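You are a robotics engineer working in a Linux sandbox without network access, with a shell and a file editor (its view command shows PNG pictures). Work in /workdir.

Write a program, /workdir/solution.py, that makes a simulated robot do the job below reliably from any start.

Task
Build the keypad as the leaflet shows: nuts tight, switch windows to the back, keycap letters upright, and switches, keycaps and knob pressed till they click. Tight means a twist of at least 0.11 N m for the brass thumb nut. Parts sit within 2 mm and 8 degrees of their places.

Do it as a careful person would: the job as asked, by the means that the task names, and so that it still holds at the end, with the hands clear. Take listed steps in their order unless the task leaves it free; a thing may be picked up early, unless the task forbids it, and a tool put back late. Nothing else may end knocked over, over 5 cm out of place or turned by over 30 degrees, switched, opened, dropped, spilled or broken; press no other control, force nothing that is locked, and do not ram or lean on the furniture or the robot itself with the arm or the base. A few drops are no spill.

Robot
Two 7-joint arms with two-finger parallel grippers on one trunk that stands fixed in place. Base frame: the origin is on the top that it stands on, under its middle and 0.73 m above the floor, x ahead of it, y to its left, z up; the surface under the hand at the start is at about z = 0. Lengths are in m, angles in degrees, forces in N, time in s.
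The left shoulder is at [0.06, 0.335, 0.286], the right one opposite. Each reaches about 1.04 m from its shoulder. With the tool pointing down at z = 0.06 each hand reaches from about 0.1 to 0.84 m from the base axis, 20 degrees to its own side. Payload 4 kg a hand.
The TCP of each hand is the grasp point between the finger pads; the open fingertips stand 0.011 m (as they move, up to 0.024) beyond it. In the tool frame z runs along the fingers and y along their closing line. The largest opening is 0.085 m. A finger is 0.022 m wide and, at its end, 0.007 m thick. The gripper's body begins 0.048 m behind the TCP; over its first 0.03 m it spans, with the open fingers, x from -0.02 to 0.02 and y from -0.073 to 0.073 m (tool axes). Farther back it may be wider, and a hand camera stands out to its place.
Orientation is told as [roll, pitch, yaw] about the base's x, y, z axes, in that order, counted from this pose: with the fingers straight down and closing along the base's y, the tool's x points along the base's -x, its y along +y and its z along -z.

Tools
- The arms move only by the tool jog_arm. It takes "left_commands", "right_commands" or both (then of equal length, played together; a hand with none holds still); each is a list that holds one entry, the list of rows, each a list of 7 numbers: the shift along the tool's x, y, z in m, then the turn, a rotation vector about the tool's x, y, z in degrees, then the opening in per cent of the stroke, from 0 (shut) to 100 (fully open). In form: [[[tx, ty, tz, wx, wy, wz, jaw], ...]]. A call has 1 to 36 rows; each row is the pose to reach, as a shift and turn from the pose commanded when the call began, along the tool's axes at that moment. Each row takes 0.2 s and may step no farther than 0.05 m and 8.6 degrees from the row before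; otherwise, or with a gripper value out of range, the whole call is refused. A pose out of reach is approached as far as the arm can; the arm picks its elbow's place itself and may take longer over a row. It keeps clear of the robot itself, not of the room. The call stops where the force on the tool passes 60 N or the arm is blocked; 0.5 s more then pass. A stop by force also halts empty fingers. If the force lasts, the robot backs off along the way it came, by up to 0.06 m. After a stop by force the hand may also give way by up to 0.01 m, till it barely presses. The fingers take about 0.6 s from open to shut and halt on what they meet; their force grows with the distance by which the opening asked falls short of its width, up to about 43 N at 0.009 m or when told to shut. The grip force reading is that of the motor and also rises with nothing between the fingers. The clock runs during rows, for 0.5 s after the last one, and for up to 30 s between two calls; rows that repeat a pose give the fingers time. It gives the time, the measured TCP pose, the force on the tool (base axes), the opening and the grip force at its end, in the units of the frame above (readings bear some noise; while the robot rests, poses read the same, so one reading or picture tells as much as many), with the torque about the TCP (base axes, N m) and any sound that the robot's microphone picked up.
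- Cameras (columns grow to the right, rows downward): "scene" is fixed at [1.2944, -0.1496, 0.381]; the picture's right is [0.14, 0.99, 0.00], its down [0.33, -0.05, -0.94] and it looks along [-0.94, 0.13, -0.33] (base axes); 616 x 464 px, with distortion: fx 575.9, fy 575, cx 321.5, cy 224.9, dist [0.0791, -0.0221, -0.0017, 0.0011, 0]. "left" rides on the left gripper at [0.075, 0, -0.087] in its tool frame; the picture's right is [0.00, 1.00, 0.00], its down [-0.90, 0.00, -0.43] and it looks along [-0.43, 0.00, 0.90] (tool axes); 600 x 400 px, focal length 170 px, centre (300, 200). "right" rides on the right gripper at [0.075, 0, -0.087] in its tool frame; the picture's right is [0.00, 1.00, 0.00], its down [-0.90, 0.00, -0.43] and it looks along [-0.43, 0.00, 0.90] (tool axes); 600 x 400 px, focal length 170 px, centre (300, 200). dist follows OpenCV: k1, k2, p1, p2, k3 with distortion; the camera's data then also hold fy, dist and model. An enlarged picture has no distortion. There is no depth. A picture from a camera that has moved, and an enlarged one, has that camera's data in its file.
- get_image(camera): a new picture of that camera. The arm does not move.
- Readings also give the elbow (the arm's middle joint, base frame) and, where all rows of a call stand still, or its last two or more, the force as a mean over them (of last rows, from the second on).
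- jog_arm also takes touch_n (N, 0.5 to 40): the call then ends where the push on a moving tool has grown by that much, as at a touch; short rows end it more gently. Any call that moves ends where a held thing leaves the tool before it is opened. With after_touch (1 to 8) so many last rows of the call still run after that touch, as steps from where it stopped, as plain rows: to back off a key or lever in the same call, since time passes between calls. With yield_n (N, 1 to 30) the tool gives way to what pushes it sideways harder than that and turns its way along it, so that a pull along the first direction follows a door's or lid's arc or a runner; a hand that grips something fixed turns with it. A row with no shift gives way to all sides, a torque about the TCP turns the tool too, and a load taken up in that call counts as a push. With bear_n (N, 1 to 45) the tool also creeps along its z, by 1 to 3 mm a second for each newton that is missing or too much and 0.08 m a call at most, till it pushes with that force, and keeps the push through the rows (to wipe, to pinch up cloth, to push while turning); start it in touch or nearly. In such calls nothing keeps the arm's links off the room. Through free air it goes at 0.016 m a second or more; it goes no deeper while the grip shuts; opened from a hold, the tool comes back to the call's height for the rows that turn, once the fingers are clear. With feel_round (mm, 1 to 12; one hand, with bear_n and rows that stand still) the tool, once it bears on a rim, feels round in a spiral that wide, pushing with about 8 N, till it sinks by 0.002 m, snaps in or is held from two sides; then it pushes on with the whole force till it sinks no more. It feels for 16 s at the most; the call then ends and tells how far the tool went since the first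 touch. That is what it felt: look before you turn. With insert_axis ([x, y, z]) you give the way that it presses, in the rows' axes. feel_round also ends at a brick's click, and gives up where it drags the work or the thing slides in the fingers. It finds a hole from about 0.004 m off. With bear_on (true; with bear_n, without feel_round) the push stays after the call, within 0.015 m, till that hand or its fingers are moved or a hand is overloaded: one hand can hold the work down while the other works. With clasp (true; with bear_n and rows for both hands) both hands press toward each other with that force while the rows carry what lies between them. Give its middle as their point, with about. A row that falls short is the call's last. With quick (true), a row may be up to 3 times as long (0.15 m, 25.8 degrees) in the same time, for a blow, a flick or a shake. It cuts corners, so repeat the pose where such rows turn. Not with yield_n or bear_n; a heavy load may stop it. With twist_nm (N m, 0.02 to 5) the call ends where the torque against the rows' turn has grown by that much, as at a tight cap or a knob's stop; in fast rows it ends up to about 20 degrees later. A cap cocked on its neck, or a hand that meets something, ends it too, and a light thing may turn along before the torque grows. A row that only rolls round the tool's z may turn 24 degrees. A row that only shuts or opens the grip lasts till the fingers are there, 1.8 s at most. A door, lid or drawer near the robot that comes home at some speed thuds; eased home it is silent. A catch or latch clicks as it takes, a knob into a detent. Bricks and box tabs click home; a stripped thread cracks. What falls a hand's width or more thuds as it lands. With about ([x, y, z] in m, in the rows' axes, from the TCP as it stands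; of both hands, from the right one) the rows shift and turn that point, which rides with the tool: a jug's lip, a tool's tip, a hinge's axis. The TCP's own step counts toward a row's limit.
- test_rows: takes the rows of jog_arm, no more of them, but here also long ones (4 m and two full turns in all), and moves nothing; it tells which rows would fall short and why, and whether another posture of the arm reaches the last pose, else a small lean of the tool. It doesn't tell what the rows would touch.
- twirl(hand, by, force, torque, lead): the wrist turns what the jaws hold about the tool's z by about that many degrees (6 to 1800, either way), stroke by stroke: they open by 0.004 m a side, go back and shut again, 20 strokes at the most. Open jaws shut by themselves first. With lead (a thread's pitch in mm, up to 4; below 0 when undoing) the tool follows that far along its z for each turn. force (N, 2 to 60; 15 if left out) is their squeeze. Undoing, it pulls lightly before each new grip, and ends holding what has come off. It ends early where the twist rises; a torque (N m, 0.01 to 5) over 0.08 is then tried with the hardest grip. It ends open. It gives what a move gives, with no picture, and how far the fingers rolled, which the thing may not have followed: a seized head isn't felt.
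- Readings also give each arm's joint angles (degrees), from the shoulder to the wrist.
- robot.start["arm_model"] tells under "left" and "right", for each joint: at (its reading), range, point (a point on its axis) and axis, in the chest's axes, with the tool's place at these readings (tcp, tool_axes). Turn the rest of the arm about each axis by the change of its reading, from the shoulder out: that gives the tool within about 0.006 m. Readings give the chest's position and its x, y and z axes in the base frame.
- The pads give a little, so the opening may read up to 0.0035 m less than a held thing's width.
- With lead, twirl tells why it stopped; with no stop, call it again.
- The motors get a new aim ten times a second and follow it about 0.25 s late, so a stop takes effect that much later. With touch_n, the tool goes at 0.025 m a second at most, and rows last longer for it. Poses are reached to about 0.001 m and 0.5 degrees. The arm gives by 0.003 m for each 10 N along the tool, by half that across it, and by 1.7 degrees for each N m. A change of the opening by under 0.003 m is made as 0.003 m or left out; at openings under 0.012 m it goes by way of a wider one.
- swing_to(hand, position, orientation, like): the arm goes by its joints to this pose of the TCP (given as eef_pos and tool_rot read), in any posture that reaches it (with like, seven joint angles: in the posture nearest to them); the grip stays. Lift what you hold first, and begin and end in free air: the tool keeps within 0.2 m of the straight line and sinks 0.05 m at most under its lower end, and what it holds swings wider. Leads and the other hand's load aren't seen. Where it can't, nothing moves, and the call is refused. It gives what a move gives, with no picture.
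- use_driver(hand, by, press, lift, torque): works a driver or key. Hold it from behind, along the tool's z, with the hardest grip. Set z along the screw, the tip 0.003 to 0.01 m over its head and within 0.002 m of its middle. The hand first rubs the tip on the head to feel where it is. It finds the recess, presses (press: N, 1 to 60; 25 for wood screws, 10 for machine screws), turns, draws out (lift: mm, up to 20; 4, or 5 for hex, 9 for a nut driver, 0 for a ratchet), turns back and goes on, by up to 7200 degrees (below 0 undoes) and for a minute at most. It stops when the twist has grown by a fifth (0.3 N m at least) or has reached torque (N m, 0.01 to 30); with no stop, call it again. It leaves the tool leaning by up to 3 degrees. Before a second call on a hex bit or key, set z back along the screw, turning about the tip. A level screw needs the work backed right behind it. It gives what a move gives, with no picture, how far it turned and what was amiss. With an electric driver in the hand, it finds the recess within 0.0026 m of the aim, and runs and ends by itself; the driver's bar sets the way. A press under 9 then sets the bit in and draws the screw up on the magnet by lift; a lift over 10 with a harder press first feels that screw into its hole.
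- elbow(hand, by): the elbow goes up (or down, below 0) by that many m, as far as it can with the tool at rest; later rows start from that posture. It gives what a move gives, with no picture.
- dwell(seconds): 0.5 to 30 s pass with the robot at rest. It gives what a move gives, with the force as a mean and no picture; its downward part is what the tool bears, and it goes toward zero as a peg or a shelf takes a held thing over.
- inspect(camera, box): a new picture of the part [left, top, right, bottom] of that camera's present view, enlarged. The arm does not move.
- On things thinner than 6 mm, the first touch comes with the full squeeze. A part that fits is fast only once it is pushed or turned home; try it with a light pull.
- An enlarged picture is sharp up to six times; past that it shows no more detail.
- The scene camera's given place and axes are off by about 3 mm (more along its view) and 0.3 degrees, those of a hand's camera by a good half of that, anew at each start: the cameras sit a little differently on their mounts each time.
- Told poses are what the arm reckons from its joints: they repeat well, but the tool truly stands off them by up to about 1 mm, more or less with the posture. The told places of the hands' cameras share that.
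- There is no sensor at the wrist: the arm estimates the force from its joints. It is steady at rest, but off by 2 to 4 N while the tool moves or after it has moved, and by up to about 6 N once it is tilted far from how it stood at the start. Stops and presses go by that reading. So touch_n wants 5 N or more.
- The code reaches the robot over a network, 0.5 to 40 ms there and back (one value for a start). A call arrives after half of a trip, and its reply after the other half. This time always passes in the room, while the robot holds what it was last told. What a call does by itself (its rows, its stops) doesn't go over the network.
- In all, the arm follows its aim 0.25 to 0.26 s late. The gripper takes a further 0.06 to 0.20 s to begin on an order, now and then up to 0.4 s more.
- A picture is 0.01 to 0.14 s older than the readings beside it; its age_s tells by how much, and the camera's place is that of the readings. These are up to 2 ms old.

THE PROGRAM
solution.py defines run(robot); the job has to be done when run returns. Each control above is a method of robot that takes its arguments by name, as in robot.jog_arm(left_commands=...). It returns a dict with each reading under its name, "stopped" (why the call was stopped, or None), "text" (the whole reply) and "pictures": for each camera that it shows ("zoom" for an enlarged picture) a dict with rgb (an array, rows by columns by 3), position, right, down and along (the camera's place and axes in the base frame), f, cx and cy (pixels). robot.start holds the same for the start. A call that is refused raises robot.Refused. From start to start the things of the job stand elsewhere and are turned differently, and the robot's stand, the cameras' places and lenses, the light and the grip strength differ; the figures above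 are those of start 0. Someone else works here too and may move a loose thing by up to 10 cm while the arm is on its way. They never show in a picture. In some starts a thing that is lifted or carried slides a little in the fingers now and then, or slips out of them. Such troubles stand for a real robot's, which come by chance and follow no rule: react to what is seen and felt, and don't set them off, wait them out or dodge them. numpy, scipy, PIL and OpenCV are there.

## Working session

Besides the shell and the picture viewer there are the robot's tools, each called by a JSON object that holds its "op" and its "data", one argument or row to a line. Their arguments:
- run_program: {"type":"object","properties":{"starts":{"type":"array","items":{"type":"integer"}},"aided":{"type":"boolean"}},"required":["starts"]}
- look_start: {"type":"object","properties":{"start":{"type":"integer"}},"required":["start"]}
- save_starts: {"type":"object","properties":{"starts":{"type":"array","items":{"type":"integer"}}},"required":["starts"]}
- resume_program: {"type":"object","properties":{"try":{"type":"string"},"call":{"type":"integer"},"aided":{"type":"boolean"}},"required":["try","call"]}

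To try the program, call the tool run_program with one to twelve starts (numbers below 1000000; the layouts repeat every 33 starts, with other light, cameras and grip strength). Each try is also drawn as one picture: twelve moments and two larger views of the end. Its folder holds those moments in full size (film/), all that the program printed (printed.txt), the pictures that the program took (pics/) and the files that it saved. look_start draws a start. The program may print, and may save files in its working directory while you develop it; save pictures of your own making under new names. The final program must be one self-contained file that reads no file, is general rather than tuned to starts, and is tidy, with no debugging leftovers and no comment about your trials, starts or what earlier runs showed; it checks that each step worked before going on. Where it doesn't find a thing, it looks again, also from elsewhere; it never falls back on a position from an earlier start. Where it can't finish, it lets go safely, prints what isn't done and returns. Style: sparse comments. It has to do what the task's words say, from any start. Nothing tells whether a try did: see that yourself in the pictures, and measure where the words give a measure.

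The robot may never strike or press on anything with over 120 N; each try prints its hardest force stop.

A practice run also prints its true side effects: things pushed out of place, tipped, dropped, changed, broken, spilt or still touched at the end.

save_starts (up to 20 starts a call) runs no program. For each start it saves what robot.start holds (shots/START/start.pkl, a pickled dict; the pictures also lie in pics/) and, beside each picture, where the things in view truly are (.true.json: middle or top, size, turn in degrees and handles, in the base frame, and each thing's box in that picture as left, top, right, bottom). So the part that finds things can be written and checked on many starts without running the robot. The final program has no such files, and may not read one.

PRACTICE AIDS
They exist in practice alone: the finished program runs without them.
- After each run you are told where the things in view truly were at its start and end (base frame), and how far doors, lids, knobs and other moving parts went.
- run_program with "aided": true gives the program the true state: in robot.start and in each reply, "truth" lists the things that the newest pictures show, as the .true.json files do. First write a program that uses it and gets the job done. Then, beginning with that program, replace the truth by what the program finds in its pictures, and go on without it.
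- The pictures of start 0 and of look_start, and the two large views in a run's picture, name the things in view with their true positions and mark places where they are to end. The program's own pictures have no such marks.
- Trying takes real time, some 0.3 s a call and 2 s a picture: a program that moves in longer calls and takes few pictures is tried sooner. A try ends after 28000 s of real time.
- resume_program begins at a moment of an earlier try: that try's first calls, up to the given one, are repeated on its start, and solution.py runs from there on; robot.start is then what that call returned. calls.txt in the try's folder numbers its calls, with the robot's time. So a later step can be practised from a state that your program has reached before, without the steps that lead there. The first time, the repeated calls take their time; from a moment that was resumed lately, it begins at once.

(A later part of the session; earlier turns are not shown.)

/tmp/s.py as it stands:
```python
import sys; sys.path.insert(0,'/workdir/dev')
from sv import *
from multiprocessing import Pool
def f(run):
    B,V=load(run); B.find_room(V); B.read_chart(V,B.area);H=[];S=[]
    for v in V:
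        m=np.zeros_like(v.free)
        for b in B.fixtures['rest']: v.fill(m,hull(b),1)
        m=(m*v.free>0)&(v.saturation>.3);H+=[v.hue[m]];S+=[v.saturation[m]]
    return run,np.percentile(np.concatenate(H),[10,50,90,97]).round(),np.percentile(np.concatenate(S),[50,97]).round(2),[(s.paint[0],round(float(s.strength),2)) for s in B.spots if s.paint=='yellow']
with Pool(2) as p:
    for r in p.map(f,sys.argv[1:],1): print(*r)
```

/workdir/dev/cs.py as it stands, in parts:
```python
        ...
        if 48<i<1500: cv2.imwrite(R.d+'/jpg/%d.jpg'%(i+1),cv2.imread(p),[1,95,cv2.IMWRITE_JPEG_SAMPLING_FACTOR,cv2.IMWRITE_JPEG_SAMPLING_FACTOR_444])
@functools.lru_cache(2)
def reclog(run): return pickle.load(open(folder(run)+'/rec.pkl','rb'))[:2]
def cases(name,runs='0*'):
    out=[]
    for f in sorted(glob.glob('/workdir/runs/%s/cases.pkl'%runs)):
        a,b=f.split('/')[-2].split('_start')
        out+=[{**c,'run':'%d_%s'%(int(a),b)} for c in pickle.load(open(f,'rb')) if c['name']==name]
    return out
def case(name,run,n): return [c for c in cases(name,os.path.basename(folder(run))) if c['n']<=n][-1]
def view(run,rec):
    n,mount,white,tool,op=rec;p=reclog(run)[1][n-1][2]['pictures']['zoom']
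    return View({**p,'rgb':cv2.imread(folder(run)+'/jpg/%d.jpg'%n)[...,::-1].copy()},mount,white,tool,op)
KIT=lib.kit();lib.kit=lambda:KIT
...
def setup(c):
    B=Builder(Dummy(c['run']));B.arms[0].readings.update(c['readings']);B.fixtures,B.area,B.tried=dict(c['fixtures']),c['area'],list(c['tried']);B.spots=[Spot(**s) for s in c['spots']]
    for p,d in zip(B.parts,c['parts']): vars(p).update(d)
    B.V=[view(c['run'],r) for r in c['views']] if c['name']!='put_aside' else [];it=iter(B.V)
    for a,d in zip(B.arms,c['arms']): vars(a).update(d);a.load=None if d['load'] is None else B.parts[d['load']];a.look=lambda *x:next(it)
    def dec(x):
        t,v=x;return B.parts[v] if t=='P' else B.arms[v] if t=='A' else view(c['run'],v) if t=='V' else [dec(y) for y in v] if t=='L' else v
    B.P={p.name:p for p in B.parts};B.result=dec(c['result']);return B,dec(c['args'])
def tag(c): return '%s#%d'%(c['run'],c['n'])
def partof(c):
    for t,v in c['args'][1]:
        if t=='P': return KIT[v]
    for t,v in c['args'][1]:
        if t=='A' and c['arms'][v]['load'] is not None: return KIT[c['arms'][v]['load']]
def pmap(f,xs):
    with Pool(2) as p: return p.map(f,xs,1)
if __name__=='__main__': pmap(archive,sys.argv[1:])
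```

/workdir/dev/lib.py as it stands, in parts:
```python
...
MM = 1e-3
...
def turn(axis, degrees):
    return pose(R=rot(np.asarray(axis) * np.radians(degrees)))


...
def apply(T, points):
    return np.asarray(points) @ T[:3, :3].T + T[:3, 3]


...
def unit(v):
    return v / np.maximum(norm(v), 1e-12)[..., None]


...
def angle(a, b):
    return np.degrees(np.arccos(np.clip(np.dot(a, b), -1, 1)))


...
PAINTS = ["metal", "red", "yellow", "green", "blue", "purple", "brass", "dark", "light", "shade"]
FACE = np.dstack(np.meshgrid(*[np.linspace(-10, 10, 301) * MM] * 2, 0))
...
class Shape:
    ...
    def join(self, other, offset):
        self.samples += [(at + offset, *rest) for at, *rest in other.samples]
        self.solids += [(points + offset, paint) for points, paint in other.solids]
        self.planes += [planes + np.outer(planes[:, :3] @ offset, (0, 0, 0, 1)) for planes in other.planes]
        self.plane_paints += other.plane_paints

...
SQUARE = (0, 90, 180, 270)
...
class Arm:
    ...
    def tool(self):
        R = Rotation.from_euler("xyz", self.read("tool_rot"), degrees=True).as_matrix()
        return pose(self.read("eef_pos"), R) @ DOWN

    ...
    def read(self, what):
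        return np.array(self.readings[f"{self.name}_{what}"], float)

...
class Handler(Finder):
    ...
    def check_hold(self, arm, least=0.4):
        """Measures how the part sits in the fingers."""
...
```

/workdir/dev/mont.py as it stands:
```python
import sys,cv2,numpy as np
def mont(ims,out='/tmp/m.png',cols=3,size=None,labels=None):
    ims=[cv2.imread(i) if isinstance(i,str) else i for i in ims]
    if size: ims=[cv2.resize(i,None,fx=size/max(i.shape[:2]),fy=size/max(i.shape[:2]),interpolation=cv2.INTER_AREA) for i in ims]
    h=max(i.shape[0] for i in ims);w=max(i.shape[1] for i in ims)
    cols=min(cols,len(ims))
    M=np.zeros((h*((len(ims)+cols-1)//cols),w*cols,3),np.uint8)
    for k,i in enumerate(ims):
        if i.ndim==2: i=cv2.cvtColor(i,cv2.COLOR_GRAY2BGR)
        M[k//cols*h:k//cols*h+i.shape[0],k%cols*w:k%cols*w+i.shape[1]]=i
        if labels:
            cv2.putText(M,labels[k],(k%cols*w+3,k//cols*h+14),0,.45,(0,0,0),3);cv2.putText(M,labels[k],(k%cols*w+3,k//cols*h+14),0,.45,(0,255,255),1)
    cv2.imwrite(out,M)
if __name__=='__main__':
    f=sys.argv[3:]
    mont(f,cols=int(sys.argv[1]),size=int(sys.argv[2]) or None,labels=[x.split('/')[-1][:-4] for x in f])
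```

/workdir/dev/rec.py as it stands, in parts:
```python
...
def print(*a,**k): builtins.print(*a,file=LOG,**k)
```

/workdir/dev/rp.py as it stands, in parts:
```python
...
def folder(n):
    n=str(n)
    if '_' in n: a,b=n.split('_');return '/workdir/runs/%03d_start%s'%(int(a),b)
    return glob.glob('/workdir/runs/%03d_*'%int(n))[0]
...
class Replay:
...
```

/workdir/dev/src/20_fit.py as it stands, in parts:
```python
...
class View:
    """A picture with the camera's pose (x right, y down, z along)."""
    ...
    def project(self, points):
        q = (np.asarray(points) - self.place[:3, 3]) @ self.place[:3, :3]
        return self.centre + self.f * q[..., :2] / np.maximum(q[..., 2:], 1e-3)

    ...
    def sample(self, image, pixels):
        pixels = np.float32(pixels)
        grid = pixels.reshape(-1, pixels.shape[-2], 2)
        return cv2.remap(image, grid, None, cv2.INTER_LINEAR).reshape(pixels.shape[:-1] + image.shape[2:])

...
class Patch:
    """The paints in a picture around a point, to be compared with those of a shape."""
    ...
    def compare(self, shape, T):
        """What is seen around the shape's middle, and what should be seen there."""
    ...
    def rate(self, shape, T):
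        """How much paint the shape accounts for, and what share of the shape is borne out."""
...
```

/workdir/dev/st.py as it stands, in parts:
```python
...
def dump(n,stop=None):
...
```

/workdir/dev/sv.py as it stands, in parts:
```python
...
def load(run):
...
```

View /workdir/dev/t.png

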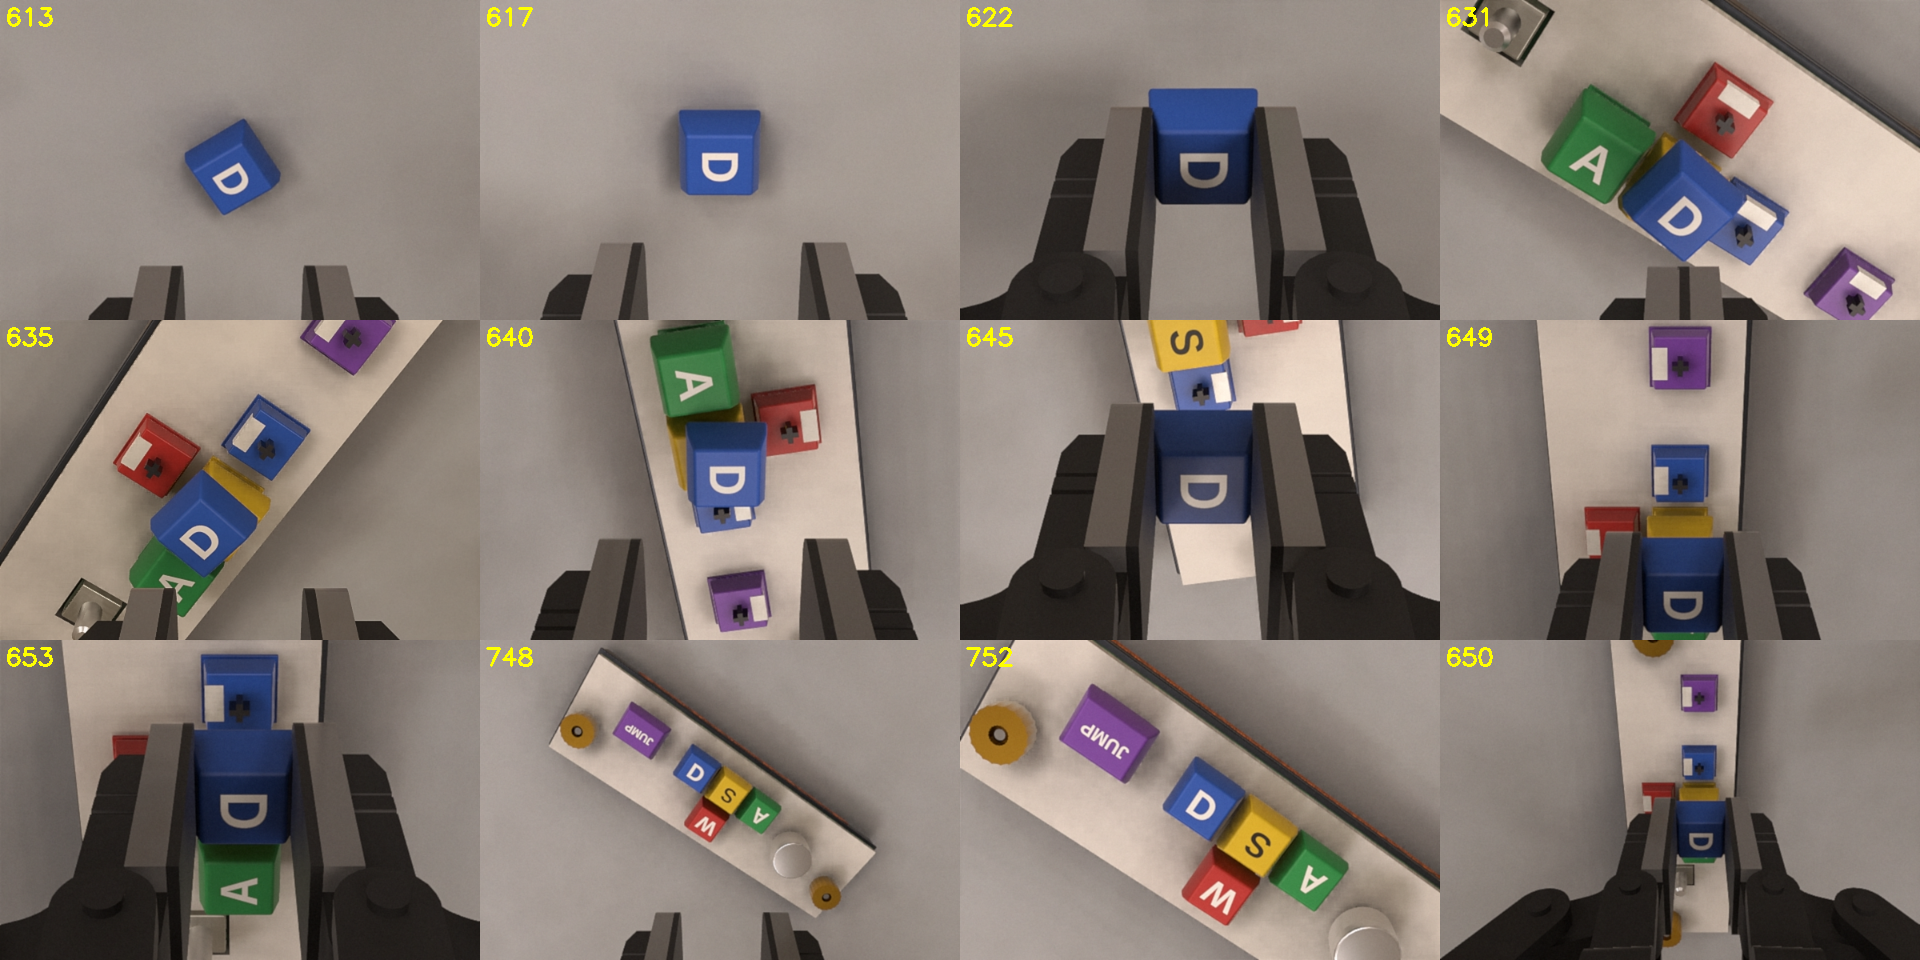

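```bash
cd /workdir/dev; grep -n "FACE" src/*.py | head -3; cat > wr.py <<'E'
from cs import *
def letter(part,T,view):
    z, ink, paint = part.shape.marks[0]
    image = view.rgb.min(2) if PAINTS[paint] == "light" else -view.rgb.max(2)
    def likeness(S):
        face = view.sample(image, view.project(apply(S, FACE + z * Z)))
        wide = 30 if part.paint == "purple" else 60
        return cv2.matchTemplate(face[67:-67, wide - 8:8 - wide], ink[75:-75, wide:-wide], cv2.TM_CCOEFF_NORMED).max()
    return [likeness(T@turn(Z,s)) for s in part.sides[::1 + (part.paint == "purple")]]
def one(c):
    try: B,args=setup(c)
    except Exception as e: return None
    a=args[0];p=a.load
    try: B.check_hold(a)
    except Trouble: return None
    if angle(a.hold[:3,2],-Z)>15: return None
    T=a.tool@a.hold;v=B.V[0]
    if p.kind=='keycap': return tag(c),p.name,letter(p,T,v),None
    P=Patch(v,apply(T,p.shape.middle),p.paint)
    w=np.array([(x,y,14.3) for x in np.linspace(-3,3,7) for y in (4,5,6)])*MM
    return tag(c),p.name,[P.rate(p.shape,T@turn(Z,s))[1] for s in SQUARE],[-v.sample(v.saturation,v.project(apply(T@turn(Z,s),w))).mean() for s in SQUARE]
C=[c for c in cases('check_hold') if partof(c).kind in('keycap','switch')]
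print(len(C));R=[r for r in pmap(one,C) if r];pickle.dump(R,open('wr.pkl','wb'))
for n in sorted({r[1] for r in R}):
    for k in (2,3):
        m=sorted((round(float(r[k][0]-max(r[k][1:])),2),r[0]) for r in R if r[1]==n and r[k])
        if m: print(n,k,len(m),m[:4],m[len(m)//2][0])
E
time python3 wr.py
```

```text
src/10_shape.py:5:FACE = np.dstack(np.meshgrid(*[np.linspace(-10, 10, 301) * MM] * 2, 0))
src/10_shape.py:61:        ink = np.zeros(FACE.shape[:2], np.uint8)
src/10_shape.py:68:                point, along = FACE[v, u] + z * MM * Z, unit(np.cross(inward[v, u], facing)) * 0.1 * MM
3095
blue keycap 2 112 [(0.09, '35_18#1144'), (0.12, '32_113#835'), (0.12, '34_136#1055'), (0.12, '34_145#713')] 0.17
blue switch 2 150 [(-0.02, '34_158#530'), (0.02, '32_111#505'), (0.02, '32_113#655'), (0.02, '33_98#647')] 0.34
blue switch 3 150 [(0.02, '33_120#630'), (0.03, '31_61#424'), (0.03, '33_120#556'), (0.04, '31_71#589')] 0.21
green keycap 2 116 [(0.12, '34_158#655'), (0.3, '30_37#550'), (0.32, '32_117#581'), (0.32, '33_48#509')] 0.39
green switch 2 124 [(-0.13, '34_158#430'), (-0.07, '31_61#370'), (-0.06, '31_34#344'), (-0.05, '31_34#341')] 0.36
green switch 3 124 [(0.04, '32_101#519'), (0.05, '34_141#612'), (0.05, '34_158#430'), (0.06, '31_71#521')] 0.14
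purple keycap 2 119 [(0.04, '31_61#634'), (0.26, '30_46#663'), (0.26, '31_33#747'), (0.26, '31_61#649')] 0.33
purple switch 2 118 [(-0.04, '31_33#578'), (-0.04, '31_90#576'), (-0.02, '30_42#505'), (-0.02, '33_125#566')] 0.31
purple switch 3 118 [(0.02, '31_65#538'), (0.04, '32_106#656'), (0.06, '31_95#984'), (0.06, '32_110#532')] 0.14
red keycap 2 119 [(0.32, '34_142#692'), (0.51, '30_50#743'), (0.55, '31_72#659'), (0.55, '33_120#913')] 0.65
red switch 2 119 [(0.03, '31_65#492'), (0.03, '33_98#675'), (0.1, '33_98#672'), (0.21, '33_98#690')] 0.45
red switch 3 119 [(0.13, '34_135#483'), (0.14, '30_43#408'), (0.14, '33_125#525'), (0.15, '30_36#391')] 0.33
yellow keycap 2 159 [(-0.05, '33_124#644'), (-0.05, '34_136#1031'), (0.01, '32_106#712'), (0.01, '32_110#585')] 0.03
yellow switch 2 178 [(-0.09, '35_14#621'), (0.12, '34_135#395'), (0.12, '34_140#471'), (0.12, '34_140#474')] 0.39
yellow switch 3 178 [(0.11, '34_140#474'), (0.13, '33_98#607'), (0.14, '34_140#471'), (0.14, '34_145#522')] 0.34[ WARN:0@65.130] global loadsave.cpp:275 findDecoder imread_('/workdir/runs/037_start204/jpg/493.jpg'): can't open/read file: check file path/integrity
[ WARN:0@65.132] global loadsave.cpp:275 findDecoder imread_('/workdir/runs/037_start204/jpg/515.jpg'): can't open/read file: check file path/integrity
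[ WARN:0@65.133] global loadsave.cpp:275 findDecoder imread_('/workdir/runs/037_start204/jpg/519.jpg'): can't open/read file: check file path/integrity
[ WARN:0@65.135] global loadsave.cpp:275 findDecoder imread_('/workdir/runs/037_start204/jpg/535.jpg'): can't open/read file: check file path/integrity
[ WARN:0@65.136] global loadsave.cpp:275 findDecoder imread_('/workdir/runs/037_start204/jpg/539.jpg'): can't open/read file: check file path/integrity
[ WARN:0@65.137] global loadsave.cpp:275 findDecoder imread_('/workdir/runs/037_start204/jpg/556.jpg'): can't open/read file: check file path/integrity
[ WARN:0@65.138] global loadsave.cpp:275 findDecoder imread_('/workdir/runs/037_start204/jpg/560.jpg'): can't open/read file: check file path/integrity
[ WARN:0@65.139] global loadsave.cpp:275 findDecoder imread_('/workdir/runs/037_start204/jpg/575.jpg'): can't open/read file: check file path/integrity
[ WARN:0@65.141] global loadsave.cpp:275 findDecoder imread_('/workdir/runs/037_start204/jpg/582.jpg'): can't open/read file: check file path/integrity
[ WARN:0@65.142] global loadsave.cpp:275 findDecoder imread_('/workdir/runs/037_start204/jpg/601.jpg'): can't open/read file: check file path/integrity
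[ WARN:0@65.143] global loadsave.cpp:275 findDecoder imread_('/workdir/runs/037_start204/jpg/608.jpg'): can't open/read file: check file path/integrity
[ WARN:0@65.144] global loadsave.cpp:275 findDecoder imread_('/workdir/runs/037_start204/jpg/627.jpg'): can't open/read file: check file path/integrity
[ WARN:0@65.145] global loadsave.cpp:275 findDecoder imread_('/workdir/runs/037_start204/jpg/630.jpg'): can't open/read file: check file path/integrity
[ WARN:0@65.146] global loadsave.cpp:275 findDecoder imread_('/workdir/runs/037_start204/jpg/645.jpg'): can't open/read file: check file path/integrity
[ WARN:0@65.147] global loadsave.cpp:275 findDecoder imread_('/workdir/runs/037_start204/jpg/649.jpg'): can't open/read file: check file path/integrity
[ WARN:0@65.148] global loadsave.cpp:275 findDecoder imread_('/workdir/runs/037_start204/jpg/667.jpg'): can't open/read file: check file path/integrity
[ WARN:0@65.149] global loadsave.cpp:275 findDecoder imread_('/workdir/runs/037_start204/jpg/670.jpg'): can't open/read file: check file path/integrity
[ WARN:0@65.150] global loadsave.cpp:275 findDecoder imread_('/workdir/runs/037_start204/jpg/685.jpg'): can't open/read file: check file path/integrity
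[ WARN:0@65.151] global loadsave.cpp:275 findDecoder imread_('/workdir/runs/037_start204/jpg/497.jpg'): can't open/read file: check file path/integrity
[ WARN:0@65.151] global loadsave.cpp:275 findDecoder imread_('/workdir/runs/037_start204/jpg/692.jpg'): can't open/read file: check file path/integrity
[ WARN:0@65.152] global loadsave.cpp:275 findDecoder imread_('/workdir/runs/037_start204/jpg/715.jpg'): can't open/read file: check file path/integrity
[ WARN:0@65.153] global loadsave.cpp:275 findDecoder imread_('/workdir/runs/037_start204/jpg/718.jpg'): can't open/read file: check file path/integrity
[ WARN:0@65.153] global loadsave.cpp:275 findDecoder imread_('/workdir/runs/037_start204/jpg/734.jpg'): can't open/read file: check file path/integrity
[ WARN:0@65.154] global loadsave.cpp:275 findDecoder imread_('/workdir/runs/037_start204/jpg/742.jpg'): can't open/read file: check file path/integrity
[ WARN:0@65.154] global loadsave.cpp:275 findDecoder imread_('/workdir/runs/037_start204/jpg/767.jpg'): can't open/read file: check file path/integrity
[ WARN:0@65.155] global loadsave.cpp:275 findDecoder imread_('/workdir/runs/037_start204/jpg/790.jpg'): can't open/read file: check file path/integrity
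[ WARN:0@65.156] global loadsave.cpp:275 findDecoder imread_('/workdir/runs/037_start204/jpg/797.jpg'): can't open/read file: check file path/integrity
[ WARN:0@65.157] global loadsave.cpp:275 findDecoder imread_('/workdir/runs/037_start204/jpg/812.jpg'): can't open/read file: check file path/integrity
[ WARN:0@65.158] global loadsave.cpp:275 findDecoder imread_('/workdir/runs/037_start204/jpg/815.jpg'): can't open/read file: check file path/integrity
[ WARN:0@65.159] global loadsave.cpp:275 findDecoder imread_('/workdir/runs/037_start204/jpg/774.jpg'): can't open/read file: check file path/integrity
[ WARN:0@65.160] global loadsave.cpp:275 findDecoder imread_('/workdir/runs/037_start204/jpg/830.jpg'): can't open/read file: check file path/integrity
[ WARN:0@65.161] global loadsave.cpp:275 findDecoder imread_('/workdir/runs/037_start204/jpg/855.jpg'): can't open/read file: check file path/integrity
[ WARN:0@65.162] global loadsave.cpp:275 findDecoder imread_('/workdir/runs/037_start204/jpg/837.jpg'): can't open/read file: check file path/integrity
[ WARN:0@65.162] global loadsave.cpp:275 findDecoder imread_('/workdir/runs/037_start204/jpg/862.jpg'): can't open/read file: check file path/integrity
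[ WARN:0@65.163] global loadsave.cpp:275 findDecoder imread_('/workdir/runs/037_start204/jpg/884.jpg'): can't open/read file: check file path/integrity
[ WARN:0@65.164] global loadsave.cpp:275 findDecoder imread_('/workdir/runs/037_start204/jpg/876.jpg'): can't open/read file: check file path/integrity
[ WARN:0@65.164] global loadsave.cpp:275 findDecoder imread_('/workdir/runs/037_start204/jpg/899.jpg'): can't open/read file: check file path/integrity
[ WARN:0@65.165] global loadsave.cpp:275 findDecoder imread_('/workdir/runs/037_start204/jpg/906.jpg'): can't open/read file: check file path/integrity
[ WARN:0@65.190] global loadsave.cpp:275 findDecoder imread_('/workdir/runs/037_start205/jpg/471.jpg'): can't open/read file: check file path/integrity
[ WARN:0@65.191] global loadsave.cpp:275 findDecoder imread_('/workdir/runs/037_start205/jpg/491.jpg'): can't open/read file: check file path/integrity
[ WARN:0@65.192] global loadsave.cpp:275 findDecoder imread_('/workdir/runs/037_start205/jpg/498.jpg'): can't open/read file: check file path/integrity
[ WARN:0@65.193] global loadsave.cpp:275 findDecoder imread_('/workdir/runs/037_start205/jpg/517.jpg'): can't open/read file: check file path/integrity
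[ WARN:0@65.194] global loadsave.cpp:275 findDecoder imread_('/workdir/runs/037_start205/jpg/521.jpg'): can't open/read file: check file path/integrity
[ WARN:0@65.195] global loadsave.cpp:275 findDecoder imread_('/workdir/runs/037_start205/jpg/538.jpg'): can't open/read file: check file path/integrity
[ WARN:0@65.196] global loadsave.cpp:275 findDecoder imread_('/workdir/runs/037_start205/jpg/545.jpg'): can't open/read file: check file path/integrity
[ WARN:0@65.196] global loadsave.cpp:275 findDecoder imread_('/workdir/runs/037_start205/jpg/569.jpg'): can't open/read file: check file path/integrity
[ WARN:0@65.197] global loadsave.cpp:275 findDecoder imread_('/workdir/runs/037_start205/jpg/576.jpg'): can't open/read file: check file path/integrity
[ WARN:0@65.198] global loadsave.cpp:275 findDecoder imread_('/workdir/runs/037_start205/jpg/599.jpg'): can't open/read file: check file path/integrity
[ WARN:0@65.199] global loadsave.cpp:275 findDecoder imread_('/workdir/runs/037_start205/jpg/607.jpg'): can't open/read file: check file path/integrity
[ WARN:0@65.200] global loadsave.cpp:275 findDecoder imread_('/workdir/runs/037_start205/jpg/632.jpg'): can't open/read file: check file path/integrity
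[ WARN:0@65.201] global loadsave.cpp:275 findDecoder imread_('/workdir/runs/037_start205/jpg/635.jpg'): can't open/read file: check file path/integrity
[ WARN:0@65.202] global loadsave.cpp:275 findDecoder imread_('/workdir/runs/037_start205/jpg/650.jpg'): can't open/read file: check file path/integrity
[ WARN:0@65.202] global loadsave.cpp:275 findDecoder imread_('/workdir/runs/037_start205/jpg/657.jpg'): can't open/read file: check file path/integrity
[ WARN:0@65.203] global loadsave.cpp:275 findDecoder imread_('/workdir/runs/037_start205/jpg/677.jpg'): can't open/read file: check file path/integrity
[ WARN:0@65.204] global loadsave.cpp:275 findDecoder imread_('/workdir/runs/037_start205/jpg/684.jpg'): can't open/read file: check file path/integrity
[ WARN:0@65.205] global loadsave.cpp:275 findDecoder imread_('/workdir/runs/037_start205/jpg/702.jpg'): can't open/read file: check file path/integrity
[ WARN:0@65.206] global loadsave.cpp:275 findDecoder imread_('/workdir/runs/037_start205/jpg/709.jpg'): can't open/read file: check file path/integrity
[ WARN:0@65.207] global loadsave.cpp:275 findDecoder imread_('/workdir/runs/037_start205/jpg/722.jpg'): can't open/read file: check file path/integrity
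[ WARN:0@65.207] global loadsave.cpp:275 findDecoder imread_('/workdir/runs/037_start205/jpg/729.jpg'): can't open/read file: check file path/integrity
[ WARN:0@65.208] global loadsave.cpp:275 findDecoder imread_('/workdir/runs/037_start205/jpg/744.jpg'): can't open/read file: check file path/integrity
[ WARN:0@65.209] global loadsave.cpp:275 findDecoder imread_('/workdir/runs/037_start205/jpg/751.jpg'): can't open/read file: check file path/integrity
[ WARN:0@65.210] global loadsave.cpp:275 findDecoder imread_('/workdir/runs/037_start205/jpg/767.jpg'): can't open/read file: check file path/integrity
[ WARN:0@65.211] global loadsave.cpp:275 findDecoder imread_('/workdir/runs/037_start205/jpg/775.jpg'): can't open/read file: check file path/integrity
[ WARN:0@65.220] global loadsave.cpp:275 findDecoder imread_('/workdir/runs/037_start205/jpg/476.jpg'): can't open/read file: check file path/integrity
[ WARN:0@65.236] global loadsave.cpp:275 findDecoder imread_('/workdir/runs/037_start209/jpg/336.jpg'): can't open/read file: check file path/integrity
[ WARN:0@65.237] global loadsave.cpp:275 findDecoder imread_('/workdir/runs/037_start209/jpg/355.jpg'): can't open/read file: check file path/integrity
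[ WARN:0@65.238] global loadsave.cpp:275 findDecoder imread_('/workdir/runs/037_start209/jpg/363.jpg'): can't open/read file: check file path/integrity
[ WARN:0@65.239] global loadsave.cpp:275 findDecoder imread_('/workdir/runs/037_start209/jpg/381.jpg'): can't open/read file: check file path/integrity
[ WARN:0@65.240] global loadsave.cpp:275 findDecoder imread_('/workdir/runs/037_start209/jpg/388.jpg'): can't open/read file: check file path/integrity
[ WARN:0@65.241] global loadsave.cpp:275 findDecoder imread_('/workdir/runs/037_start209/jpg/409.jpg'): can't open/read file: check file path/integrity
[ WARN:0@65.242] global loadsave.cpp:275 findDecoder imread_('/workdir/runs/037_start209/jpg/412.jpg'): can't open/read file: check file path/integrity
[ WARN:0@65.243] global loadsave.cpp:275 findDecoder imread_('/workdir/runs/037_start209/jpg/428.jpg'): can't open/read file: check file path/integrity
[ WARN:0@65.243] global loadsave.cpp:275 findDecoder imread_('/workdir/runs/037_start209/jpg/435.jpg'): can't open/read file: check file path/integrity
[ WARN:0@65.243] global loadsave.cpp:275 findDecoder imread_('/workdir/runs/037_start209/jpg/339.jpg'): can't open/read file: check file path/integrity
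[ WARN:0@65.244] global loadsave.cpp:275 findDecoder imread_('/workdir/runs/037_start209/jpg/457.jpg'): can't open/read file: check file path/integrity
[ WARN:0@65.245] global loadsave.cpp:275 findDecoder imread_('/workdir/runs/037_start209/jpg/476.jpg'): can't open/read file: check file path/integrity
[ WARN:0@65.245] global loadsave.cpp:275 findDecoder imread_('/workdir/runs/037_start209/jpg/460.jpg'): can't open/read file: check file path/integrity
[ WARN:0@65.246] global loadsave.cpp:275 findDecoder imread_('/workdir/runs/037_start209/jpg/483.jpg'): can't open/read file: check file path/integrity
[ WARN:0@65.247] global loadsave.cpp:275 findDecoder imread_('/workdir/runs/037_start209/jpg/516.jpg'): can't open/read file: check file path/integrity
[ WARN:0@65.247] global loadsave.cpp:275 findDecoder imread_('/workdir/runs/037_start209/jpg/509.jpg'): can't open/read file: check file path/integrity
[ WARN:0@65.248] global loadsave.cpp:275 findDecoder imread_('/workdir/runs/037_start209/jpg/536.jpg'): can't open/read file: check file path/integrity
[ WARN:0@65.249] global loadsave.cpp:275 findDecoder imread_('/workdir/runs/037_start209/jpg/543.jpg'): can't open/read file: check file path/integrity
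[ WARN:0@65.249] global loadsave.cpp:275 findDecoder imread_('/workdir/runs/037_start209/jpg/558.jpg'): can't open/read file: check file path/integrity
[ WARN:0@65.250] global loadsave.cpp:275 findDecoder imread_('/workdir/runs/037_start209/jpg/580.jpg'): can't open/read file: check file path/integrity
[ WARN:0@65.250] global loadsave.cpp:275 findDecoder imread_('/workdir/runs/037_start209/jpg/565.jpg'): can't open/read file: check file path/integrity
[ WARN:0@65.251] global loadsave.cpp:275 findDecoder imread_('/workdir/runs/037_start209/jpg/584.jpg'): can't open/read file: check file path/integrity
[ WARN:0@65.251] global loadsave.cpp:275 findDecoder imread_('/workdir/runs/037_start209/jpg/600.jpg'): can't open/read file: check file path/integrity
[ WARN:0@65.251] global loadsave.cpp:275 findDecoder imread_('/workdir/runs/037_start209/jpg/607.jpg'): can't open/read file: check file path/integrity
[ WARN:0@65.252] global loadsave.cpp:275 findDecoder imread_('/workdir/runs/037_start209/jpg/623.jpg'): can't open/read file: check file path/integrity
[ WARN:0@65.252] global loadsave.cpp:275 findDecoder imread_('/workdir/runs/037_start209/jpg/630.jpg'): can't open/read file: check file path/integrity
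[ WARN:0@65.254] global loadsave.cpp:275 findDecoder imread_('/workdir/runs/037_start209/jpg/652.jpg'): can't open/read file: check file path/integrity
[ WARN:0@65.254] global loadsave.cpp:275 findDecoder imread_('/workdir/runs/037_start209/jpg/645.jpg'): can't open/read file: check file path/integrity
[ WARN:0@65.282] global loadsave.cpp:275 findDecoder imread_('/workdir/runs/037_start210/jpg/333.jpg'): can't open/read file: check file path/integrity
< truncated lines 94-1337 >
... check file path/integrity
[ WARN:0@67.356] global loadsave.cpp:275 findDecoder imread_('/workdir/runs/060_start271/jpg/348.jpg'): can't open/read file: check file path/integrity
[ WARN:0@67.356] global loadsave.cpp:275 findDecoder imread_('/workdir/runs/060_start271/jpg/416.jpg'): can't open/read file: check file path/integrity
[ WARN:0@67.357] global loadsave.cpp:275 findDecoder imread_('/workdir/runs/060_start271/jpg/432.jpg'): can't open/read file: check file path/integrity
[ WARN:0@67.357] global loadsave.cpp:275 findDecoder imread_('/workdir/runs/060_start271/jpg/439.jpg'): can't open/read file: check file path/integrity
[ WARN:0@67.357] global loadsave.cpp:275 findDecoder imread_('/workdir/runs/060_start271/jpg/465.jpg'): can't open/read file: check file path/integrity
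[ WARN:0@67.359] global loadsave.cpp:275 findDecoder imread_('/workdir/runs/060_start271/jpg/487.jpg'): can't open/read file: check file path/integrity
[ WARN:0@67.359] global loadsave.cpp:275 findDecoder imread_('/workdir/runs/060_start271/jpg/470.jpg'): can't open/read file: check file path/integrity
[ WARN:0@67.359] global loadsave.cpp:275 findDecoder imread_('/workdir/runs/060_start271/jpg/490.jpg'): can't open/read file: check file path/integrity
[ WARN:0@67.360] global loadsave.cpp:275 findDecoder imread_('/workdir/runs/060_start271/jpg/505.jpg'): can't open/read file: check file path/integrity
[ WARN:0@67.360] global loadsave.cpp:275 findDecoder imread_('/workdir/runs/060_start271/jpg/508.jpg'): can't open/read file: check file path/integrity
[ WARN:0@67.360] global loadsave.cpp:275 findDecoder imread_('/workdir/runs/060_start271/jpg/524.jpg'): can't open/read file: check file path/integrity
[ WARN:0@67.361] global loadsave.cpp:275 findDecoder imread_('/workdir/runs/060_start271/jpg/527.jpg'): can't open/read file: check file path/integrity
[ WARN:0@67.362] global loadsave.cpp:275 findDecoder imread_('/workdir/runs/060_start271/jpg/544.jpg'): can't open/read file: check file path/integrity
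[ WARN:0@67.363] global loadsave.cpp:275 findDecoder imread_('/workdir/runs/060_start271/jpg/547.jpg'): can't open/read file: check file path/integrity
[ WARN:0@67.363] global loadsave.cpp:275 findDecoder imread_('/workdir/runs/060_start271/jpg/569.jpg'): can't open/read file: check file path/integrity
[ WARN:0@67.364] global loadsave.cpp:275 findDecoder imread_('/workdir/runs/060_start271/jpg/587.jpg'): can't open/read file: check file path/integrity
[ WARN:0@67.364] global loadsave.cpp:275 findDecoder imread_('/workdir/runs/060_start271/jpg/572.jpg'): can't open/read file: check file path/integrity
[ WARN:0@67.365] global loadsave.cpp:275 findDecoder imread_('/workdir/runs/060_start271/jpg/590.jpg'): can't open/read file: check file path/integrity
[ WARN:0@67.365] global loadsave.cpp:275 findDecoder imread_('/workdir/runs/060_start271/jpg/606.jpg'): can't open/read file: check file path/integrity
[ WARN:0@67.366] global loadsave.cpp:275 findDecoder imread_('/workdir/runs/060_start271/jpg/609.jpg'): can't open/read file: check file path/integrity
[ WARN:0@67.367] global loadsave.cpp:275 findDecoder imread_('/workdir/runs/060_start271/jpg/624.jpg'): can't open/read file: check file path/integrity
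[ WARN:0@67.367] global loadsave.cpp:275 findDecoder imread_('/workdir/runs/060_start271/jpg/631.jpg'): can't open/read file: check file path/integrity
[ WARN:0@67.368] global loadsave.cpp:275 findDecoder imread_('/workdir/runs/060_start271/jpg/655.jpg'): can't open/read file: check file path/integrity
[ WARN:0@67.368] global loadsave.cpp:275 findDecoder imread_('/workdir/runs/060_start271/jpg/662.jpg'): can't open/read file: check file path/integrity
[ WARN:0@67.369] global loadsave.cpp:275 findDecoder imread_('/workdir/runs/060_start271/jpg/687.jpg'): can't open/read file: check file path/integrity
[ WARN:0@67.369] global loadsave.cpp:275 findDecoder imread_('/workdir/runs/060_start271/jpg/695.jpg'): can't open/read file: check file path/integrity
[ WARN:0@67.370] global loadsave.cpp:275 findDecoder imread_('/workdir/runs/060_start271/jpg/725.jpg'): can't open/read file: check file path/integrity
[ WARN:0@67.371] global loadsave.cpp:275 findDecoder imread_('/workdir/runs/060_start271/jpg/718.jpg'): can't open/read file: check file path/integrity
[ WARN:0@67.371] global loadsave.cpp:275 findDecoder imread_('/workdir/runs/060_start271/jpg/746.jpg'): can't open/read file: check file path/integrity
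[ WARN:0@67.372] global loadsave.cpp:275 findDecoder imread_('/workdir/runs/060_start271/jpg/753.jpg'): can't open/read file: check file path/integrity
[ WARN:0@67.373] global loadsave.cpp:275 findDecoder imread_('/workdir/runs/060_start271/jpg/768.jpg'): can't open/read file: check file path/integrity
[ WARN:0@67.373] global loadsave.cpp:275 findDecoder imread_('/workdir/runs/060_start271/jpg/775.jpg'): can't open/read file: check file path/integrity
[ WARN:0@67.373] global loadsave.cpp:275 findDecoder imread_('/workdir/runs/060_start271/jpg/790.jpg'): can't open/read file: check file path/integrity
[ WARN:0@67.374] global loadsave.cpp:275 findDecoder imread_('/workdir/runs/060_start271/jpg/797.jpg'): can't open/read file: check file path/integrity
[ WARN:0@67.375] global loadsave.cpp:275 findDecoder imread_('/workdir/runs/060_start271/jpg/812.jpg'): can't open/read file: check file path/integrity
[ WARN:0@67.375] global loadsave.cpp:275 findDecoder imread_('/workdir/runs/060_start271/jpg/819.jpg'): can't open/read file: check file path/integrity
[ WARN:0@67.376] global loadsave.cpp:275 findDecoder imread_('/workdir/runs/060_start271/jpg/837.jpg'): can't open/read file: check file path/integrity
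[ WARN:0@67.377] global loadsave.cpp:275 findDecoder imread_('/workdir/runs/060_start271/jpg/844.jpg'): can't open/read file: check file path/integrity
[ WARN:0@67.401] global loadsave.cpp:275 findDecoder imread_('/workdir/runs/060_start272/jpg/417.jpg'): can't open/read file: check file path/integrity
[ WARN:0@67.401] global loadsave.cpp:275 findDecoder imread_('/workdir/runs/060_start272/jpg/414.jpg'): can't open/read file: check file path/integrity
[ WARN:0@67.402] global loadsave.cpp:275 findDecoder imread_('/workdir/runs/060_start272/jpg/441.jpg'): can't open/read file: check file path/integrity
[ WARN:0@67.403] global loadsave.cpp:275 findDecoder imread_('/workdir/runs/060_start272/jpg/434.jpg'): can't open/read file: check file path/integrity
[ WARN:0@67.403] global loadsave.cpp:275 findDecoder imread_('/workdir/runs/060_start272/jpg/459.jpg'): can't open/read file: check file path/integrity
[ WARN:0@67.404] global loadsave.cpp:275 findDecoder imread_('/workdir/runs/060_start272/jpg/466.jpg'): can't open/read file: check file path/integrity
[ WARN:0@67.406] global loadsave.cpp:275 findDecoder imread_('/workdir/runs/060_start272/jpg/487.jpg'): can't open/read file: check file path/integrity
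[ WARN:0@67.407] global loadsave.cpp:275 findDecoder imread_('/workdir/runs/060_start272/jpg/494.jpg'): can't open/read file: check file path/integrity
[ WARN:0@67.407] global loadsave.cpp:275 findDecoder imread_('/workdir/runs/060_start272/jpg/511.jpg'): can't open/read file: check file path/integrity
[ WARN:0@67.408] global loadsave.cpp:275 findDecoder imread_('/workdir/runs/060_start272/jpg/518.jpg'): can't open/read file: check file path/integrity
[ WARN:0@67.408] global loadsave.cpp:275 findDecoder imread_('/workdir/runs/060_start272/jpg/539.jpg'): can't open/read file: check file path/integrity
[ WARN:0@67.408] global loadsave.cpp:275 findDecoder imread_('/workdir/runs/060_start272/jpg/546.jpg'): can't open/read file: check file path/integrity
[ WARN:0@67.409] global loadsave.cpp:275 findDecoder imread_('/workdir/runs/060_start272/jpg/560.jpg'): can't open/read file: check file path/integrity
[ WARN:0@67.410] global loadsave.cpp:275 findDecoder imread_('/workdir/runs/060_start272/jpg/584.jpg'): can't open/read file: check file path/integrity
[ WARN:0@67.411] global loadsave.cpp:275 findDecoder imread_('/workdir/runs/060_start272/jpg/591.jpg'): can't open/read file: check file path/integrity
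[ WARN:0@67.411] global loadsave.cpp:275 findDecoder imread_('/workdir/runs/060_start272/jpg/568.jpg'): can't open/read file: check file path/integrity
[ WARN:0@67.412] global loadsave.cpp:275 findDecoder imread_('/workdir/runs/060_start272/jpg/618.jpg'): can't open/read file: check file path/integrity
[ WARN:0@67.412] global loadsave.cpp:275 findDecoder imread_('/workdir/runs/060_start272/jpg/611.jpg'): can't open/read file: check file path/integrity
[ WARN:0@67.413] global loadsave.cpp:275 findDecoder imread_('/workdir/runs/060_start272/jpg/641.jpg'): can't open/read file: check file path/integrity
[ WARN:0@67.414] global loadsave.cpp:275 findDecoder imread_('/workdir/runs/060_start272/jpg/659.jpg'): can't open/read file: check file path/integrity
[ WARN:0@67.415] global loadsave.cpp:275 findDecoder imread_('/workdir/runs/060_start272/jpg/666.jpg'): can't open/read file: check file path/integrity
[ WARN:0@67.416] global loadsave.cpp:275 findDecoder imread_('/workdir/runs/060_start272/jpg/634.jpg'): can't open/read file: check file path/integrity
[ WARN:0@67.444] global loadsave.cpp:275 findDecoder imread_('/workdir/runs/060_start274/jpg/440.jpg'): can't open/read file: check file path/integrity
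[ WARN:0@67.445] global loadsave.cpp:275 findDecoder imread_('/workdir/runs/060_start274/jpg/433.jpg'): can't open/read file: check file path/integrity
[ WARN:0@67.445] global loadsave.cpp:275 findDecoder imread_('/workdir/runs/060_start274/jpg/464.jpg'): can't open/read file: check file path/integrity
[ WARN:0@67.446] global loadsave.cpp:275 findDecoder imread_('/workdir/runs/060_start274/jpg/471.jpg'): can't open/read file: check file path/integrity
[ WARN:0@67.447] global loadsave.cpp:275 findDecoder imread_('/workdir/runs/060_start274/jpg/489.jpg'): can't open/read file: check file path/integrity
[ WARN:0@67.447] global loadsave.cpp:275 findDecoder imread_('/workdir/runs/060_start274/jpg/497.jpg'): can't open/read file: check file path/integrity
[ WARN:0@67.448] global loadsave.cpp:275 findDecoder imread_('/workdir/runs/060_start274/jpg/524.jpg'): can't open/read file: check file path/integrity
[ WARN:0@67.448] global loadsave.cpp:275 findDecoder imread_('/workdir/runs/060_start274/jpg/517.jpg'): can't open/read file: check file path/integrity
[ WARN:0@67.449] global loadsave.cpp:275 findDecoder imread_('/workdir/runs/060_start274/jpg/552.jpg'): can't open/read file: check file path/integrity
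[ WARN:0@67.450] global loadsave.cpp:275 findDecoder imread_('/workdir/runs/060_start274/jpg/570.jpg'): can't open/read file: check file path/integrity
[ WARN:0@67.450] global loadsave.cpp:275 findDecoder imread_('/workdir/runs/060_start274/jpg/555.jpg'): can't open/read file: check file path/integrity
[ WARN:0@67.450] global loadsave.cpp:275 findDecoder imread_('/workdir/runs/060_start274/jpg/573.jpg'): can't open/read file: check file path/integrity
[ WARN:0@67.451] global loadsave.cpp:275 findDecoder imread_('/workdir/runs/060_start274/jpg/597.jpg'): can't open/read file: check file path/integrity
[ WARN:0@67.451] global loadsave.cpp:275 findDecoder imread_('/workdir/runs/060_start274/jpg/589.jpg'): can't open/read file: check file path/integrity
[ WARN:0@67.452] global loadsave.cpp:275 findDecoder imread_('/workdir/runs/060_start274/jpg/616.jpg'): can't open/read file: check file path/integrity
[ WARN:0@67.453] global loadsave.cpp:275 findDecoder imread_('/workdir/runs/060_start274/jpg/623.jpg'): can't open/read file: check file path/integrity
[ WARN:0@67.455] global loadsave.cpp:275 findDecoder imread_('/workdir/runs/060_start274/jpg/641.jpg'): can't open/read file: check file path/integrity
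[ WARN:0@67.455] global loadsave.cpp:275 findDecoder imread_('/workdir/runs/060_start274/jpg/638.jpg'): can't open/read file: check file path/integrity
[ WARN:0@67.456] global loadsave.cpp:275 findDecoder imread_('/workdir/runs/060_start274/jpg/657.jpg'): can't open/read file: check file path/integrity
[ WARN:0@67.457] global loadsave.cpp:275 findDecoder imread_('/workdir/runs/060_start274/jpg/664.jpg'): can't open/read file: check file path/integrity
[ WARN:0@67.457] global loadsave.cpp:275 findDecoder imread_('/workdir/runs/060_start274/jpg/682.jpg'): can't open/read file: check file path/integrity
[ WARN:0@67.458] global loadsave.cpp:275 findDecoder imread_('/workdir/runs/060_start274/jpg/708.jpg'): can't open/read file: check file path/integrity
[ WARN:0@67.458] global loadsave.cpp:275 findDecoder imread_('/workdir/runs/060_start274/jpg/689.jpg'): can't open/read file: check file path/integrity
[ WARN:0@67.459] global loadsave.cpp:275 findDecoder imread_('/workdir/runs/060_start274/jpg/711.jpg'): can't open/read file: check file path/integrity
[ WARN:0@67.459] global loadsave.cpp:275 findDecoder imread_('/workdir/runs/060_start274/jpg/728.jpg'): can't open/read file: check file path/integrity
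[ WARN:0@67.460] global loadsave.cpp:275 findDecoder imread_('/workdir/runs/060_start274/jpg/751.jpg'): can't open/read file: check file path/integrity
[ WARN:0@67.460] global loadsave.cpp:275 findDecoder imread_('/workdir/runs/060_start274/jpg/758.jpg'): can't open/read file: check file path/integrity
[ WARN:0@67.460] global loadsave.cpp:275 findDecoder imread_('/workdir/runs/060_start274/jpg/778.jpg'): can't open/read file: check file path/integrity
[ WARN:0@67.461] global loadsave.cpp:275 findDecoder imread_('/workdir/runs/060_start274/jpg/781.jpg'): can't open/read file: check file path/integrity
[ WARN:0@67.461] global loadsave.cpp:275 findDecoder imread_('/workdir/runs/060_start274/jpg/796.jpg'): can't open/read file: check file path/integrity
[ WARN:0@67.462] global loadsave.cpp:275 findDecoder imread_('/workdir/runs/060_start274/jpg/804.jpg'): can't open/read file: check file path/integrity

real	1m7.912s
user	2m10.824s
sys	0m1.471s
```

```bash
cd /workdir/dev; python3 - <<'E'
s=open('cs.py').read()
s=s.replace("def view(run,rec):","@functools.lru_cache(2)\ndef files(run): return Replay(run).files\ndef view(run,rec):")
s=s.replace("""    return View({**p,'rgb':cv2.imread(folder(run)+'/jpg/%d.jpg'%n)[""","""    f=folder(run)+'/jpg/%d.jpg'%n
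    return View({**p,'rgb':cv2.imread(f if os.path.exists(f) else files(run)[n-1])[""")
open('cs.py','w').write(s)
E
cat > wr2.py <<'E'
"""collects straightened top faces of keycaps (identify / review / in hand)"""
from cs import *
def one(c):
    try: B,args=setup(c)
    except Exception as e: return None
    if c['name']=='check_hold':
        a=args[0];p=a.load
        try: B.check_hold(a)
        except Trouble: return None
        if angle(a.hold[:3,2],-Z)>15: return None
        T=a.tool@a.hold;v=B.V[0]
    elif c['name']=='identify': p,T=B.result;v=args[2]
    else:
        a,p=args;T,q=B.compare(a,p);v=B.V[0]
        if q<.55: return None
    ang=angle(T[:3,2],unit((v.place-T)[:3,3]))
    if ang>65: return None
    return dict(tag=tag(c),kind=c['name'],paint=p.paint,ang=ang,face=np.uint8(np.clip(v.sample(v.rgb,v.project(apply(T,FACE+p.shape.marks[0][0]*Z))),0,255)))
C=[c for n in('check_hold','review') for c in cases(n) if partof(c).kind=='keycap']+[c for c in cases('identify') if c['result'][0]=='L' and KIT[c['result'][1][0][1]].kind=='keycap']
C.sort(key=lambda c:(c['run'],c['n']));print(len(C))
with Pool(2) as p: R=[r for r in p.map(one,C,30) if r]
pickle.dump(R,open('faces.pkl','wb'));print(len(R))
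E
time python3 wr2.py 2>&1 | tail -5; sed -n 56,74p src/10_shape.py
```

```text
2942
pictures 113 files 114
2626
        for a, b in zip(ring, np.roll(ring, -1, 0)):
            self.edge(a, b, facing, paint, hole=True)

    def mark(self, paint, z, width, strokes):
        """Strokes (in tenths of a mm) on the top face or, at z = 0, on the underside."""
        ink = np.zeros(FACE.shape[:2], np.uint8)
        lines = [np.int32(np.reshape(stroke, (-1, 2)) * 24 + 2400) for stroke in strokes]
        ink = cv2.GaussianBlur(np.float32(cv2.polylines(ink, lines, False, 1, round(width * 1.5), shift=4)), (0, 0), 3)
        self.marks.append((z * MM, ink, PAINTS.index(paint)))
        facing, inward = Z if z else -Z, np.dstack([*np.gradient(ink)[::-1], 0 * ink])
        for contour in cv2.findContours(np.uint8(ink > 0.5), cv2.RETR_LIST, cv2.CHAIN_APPROX_NONE)[0]:
            for u, v in contour[::15, 0]:
                point, along = FACE[v, u] + z * MM * Z, unit(np.cross(inward[v, u], facing)) * 0.1 * MM
                self.edge(point - along, point + along, facing, paint, hole=True)

    def creased(self):
        """The same shape for close-ups, in which every sharp edge shows whatever its paint."""
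        shape = Shape(0)
        shape.solids, shape.planes = self.solids, self.planes
real	1m11.252s
user	2m12.822s
sys	0m2.853s
```

```bash
cd /workdir/dev; cat > wr3.py <<'E'
from cs import *
R=pickle.load(open('faces.pkl','rb'));P={p.paint:p for p in KIT if p.kind=='keycap'}
def grey(r): f=np.float32(r['face']);return -f.max(2) if r['paint']=='yellow' else f.min(2)
def scores(r,ink,s=8):
    w=30 if r['paint']=='purple' else 60
    return [cv2.matchTemplate(np.ascontiguousarray(np.rot90(grey(r),k)[75-s:s-75,w-s:s-w]),ink[75:-75,w:-w],cv2.TM_CCOEFF_NORMED).max() for k in range(0,4,1+(w==30))]
if __name__=='__main__':
  ims=[]
  for s in (8,24):
    for paint,p in P.items():
      print(s,paint,end=': ')
      for kind in ('identify','review','check_hold'):
        m=sorted(((x[0]-max(x[1:]),x[0],r) for r in R if r['paint']==paint and r['kind']==kind for x in [scores(r,p.shape.marks[0][1],s)]),key=first)
        print(kind[:3],len(m),' '.join('%.3f(%.2f)'%x[:2] for x in m[:2]+[m[len(m)//2]]),end=' | ')
        if s==8 and paint in('yellow','blue'):
            for x in m[:4 if paint=='yellow' else 2]: im=x[2]['face'][::-1,:,::-1].copy();cv2.putText(im,x[2]['tag']+' %.2f'%x[0],(3,20),0,.7,(255,255,255),2);ims.append(cv2.resize(im,(220,220)))
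      print()
  cv2.imwrite('t.png',np.vstack([np.hstack(ims[i:i+6]) for i in range(0,18,6)]))
E
python3 wr3.py 2>&1 | tail -12
```

```text
8 green: ide 119 0.396(0.99) 0.397(0.99) 0.413(0.99) | rev 127 -0.604(0.38) -0.582(0.40) 0.414(0.99) | che 216 0.119(0.60) 0.294(0.84) 0.388(0.95) | 
8 yellow: ide 217 -0.098(0.20) 0.020(0.52) 0.033(0.97) | rev 192 -0.628(0.32) -0.038(0.89) 0.034(0.98) | che 295 -0.052(0.05) -0.049(0.14) 0.031(0.89) | 
8 blue: ide 124 0.140(0.99) 0.143(0.99) 0.157(0.99) | rev 124 -0.153(0.83) 0.138(0.99) 0.159(0.99) | che 228 0.088(0.80) 0.110(0.91) 0.167(0.94) | 
8 red: ide 126 -0.009(-0.21) 0.649(0.96) 0.675(0.96) | rev 135 -0.796(0.17) -0.753(0.20) 0.678(0.96) | che 233 0.191(0.67) 0.324(0.60) 0.649(0.94) | 
8 purple: ide 128 0.232(0.93) 0.270(0.97) 0.340(0.98) | rev 131 -0.318(0.65) -0.313(0.65) 0.340(0.98) | che 231 0.037(0.56) 0.244(0.83) 0.334(0.93) | 
24 green: ide 119 0.396(0.99) 0.397(0.99) 0.413(0.99) | rev 127 -0.548(0.43) -0.523(0.46) 0.414(0.99) | che 216 0.284(0.84) 0.290(0.84) 0.388(0.95) | 
24 yellow: ide 217 -0.065(0.27) 0.020(0.52) 0.033(0.97) | rev 192 -0.628(0.32) -0.038(0.89) 0.034(0.98) | che 295 -0.056(0.13) -0.023(0.27) 0.031(0.92) | 
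24 blue: ide 124 0.140(0.99) 0.143(0.99) 0.157(0.99) | rev 124 -0.153(0.83) 0.138(0.99) 0.159(0.99) | che 228 0.120(0.88) 0.121(0.89) 0.167(0.98) | 
24 red: ide 126 -0.010(-0.06) 0.389(0.96) 0.429(0.96) | rev 135 -0.685(0.28) -0.679(0.28) 0.454(0.96) | che 233 0.210(0.78) 0.254(0.88) 0.429(0.94) | 
24 purple: ide 128 0.225(0.93) 0.270(0.97) 0.324(0.98) | rev 131 -0.318(0.65) -0.313(0.65) 0.325(0.98) | che 231 0.101(0.63) 0.148(0.67) 0.314(0.96) | 
```

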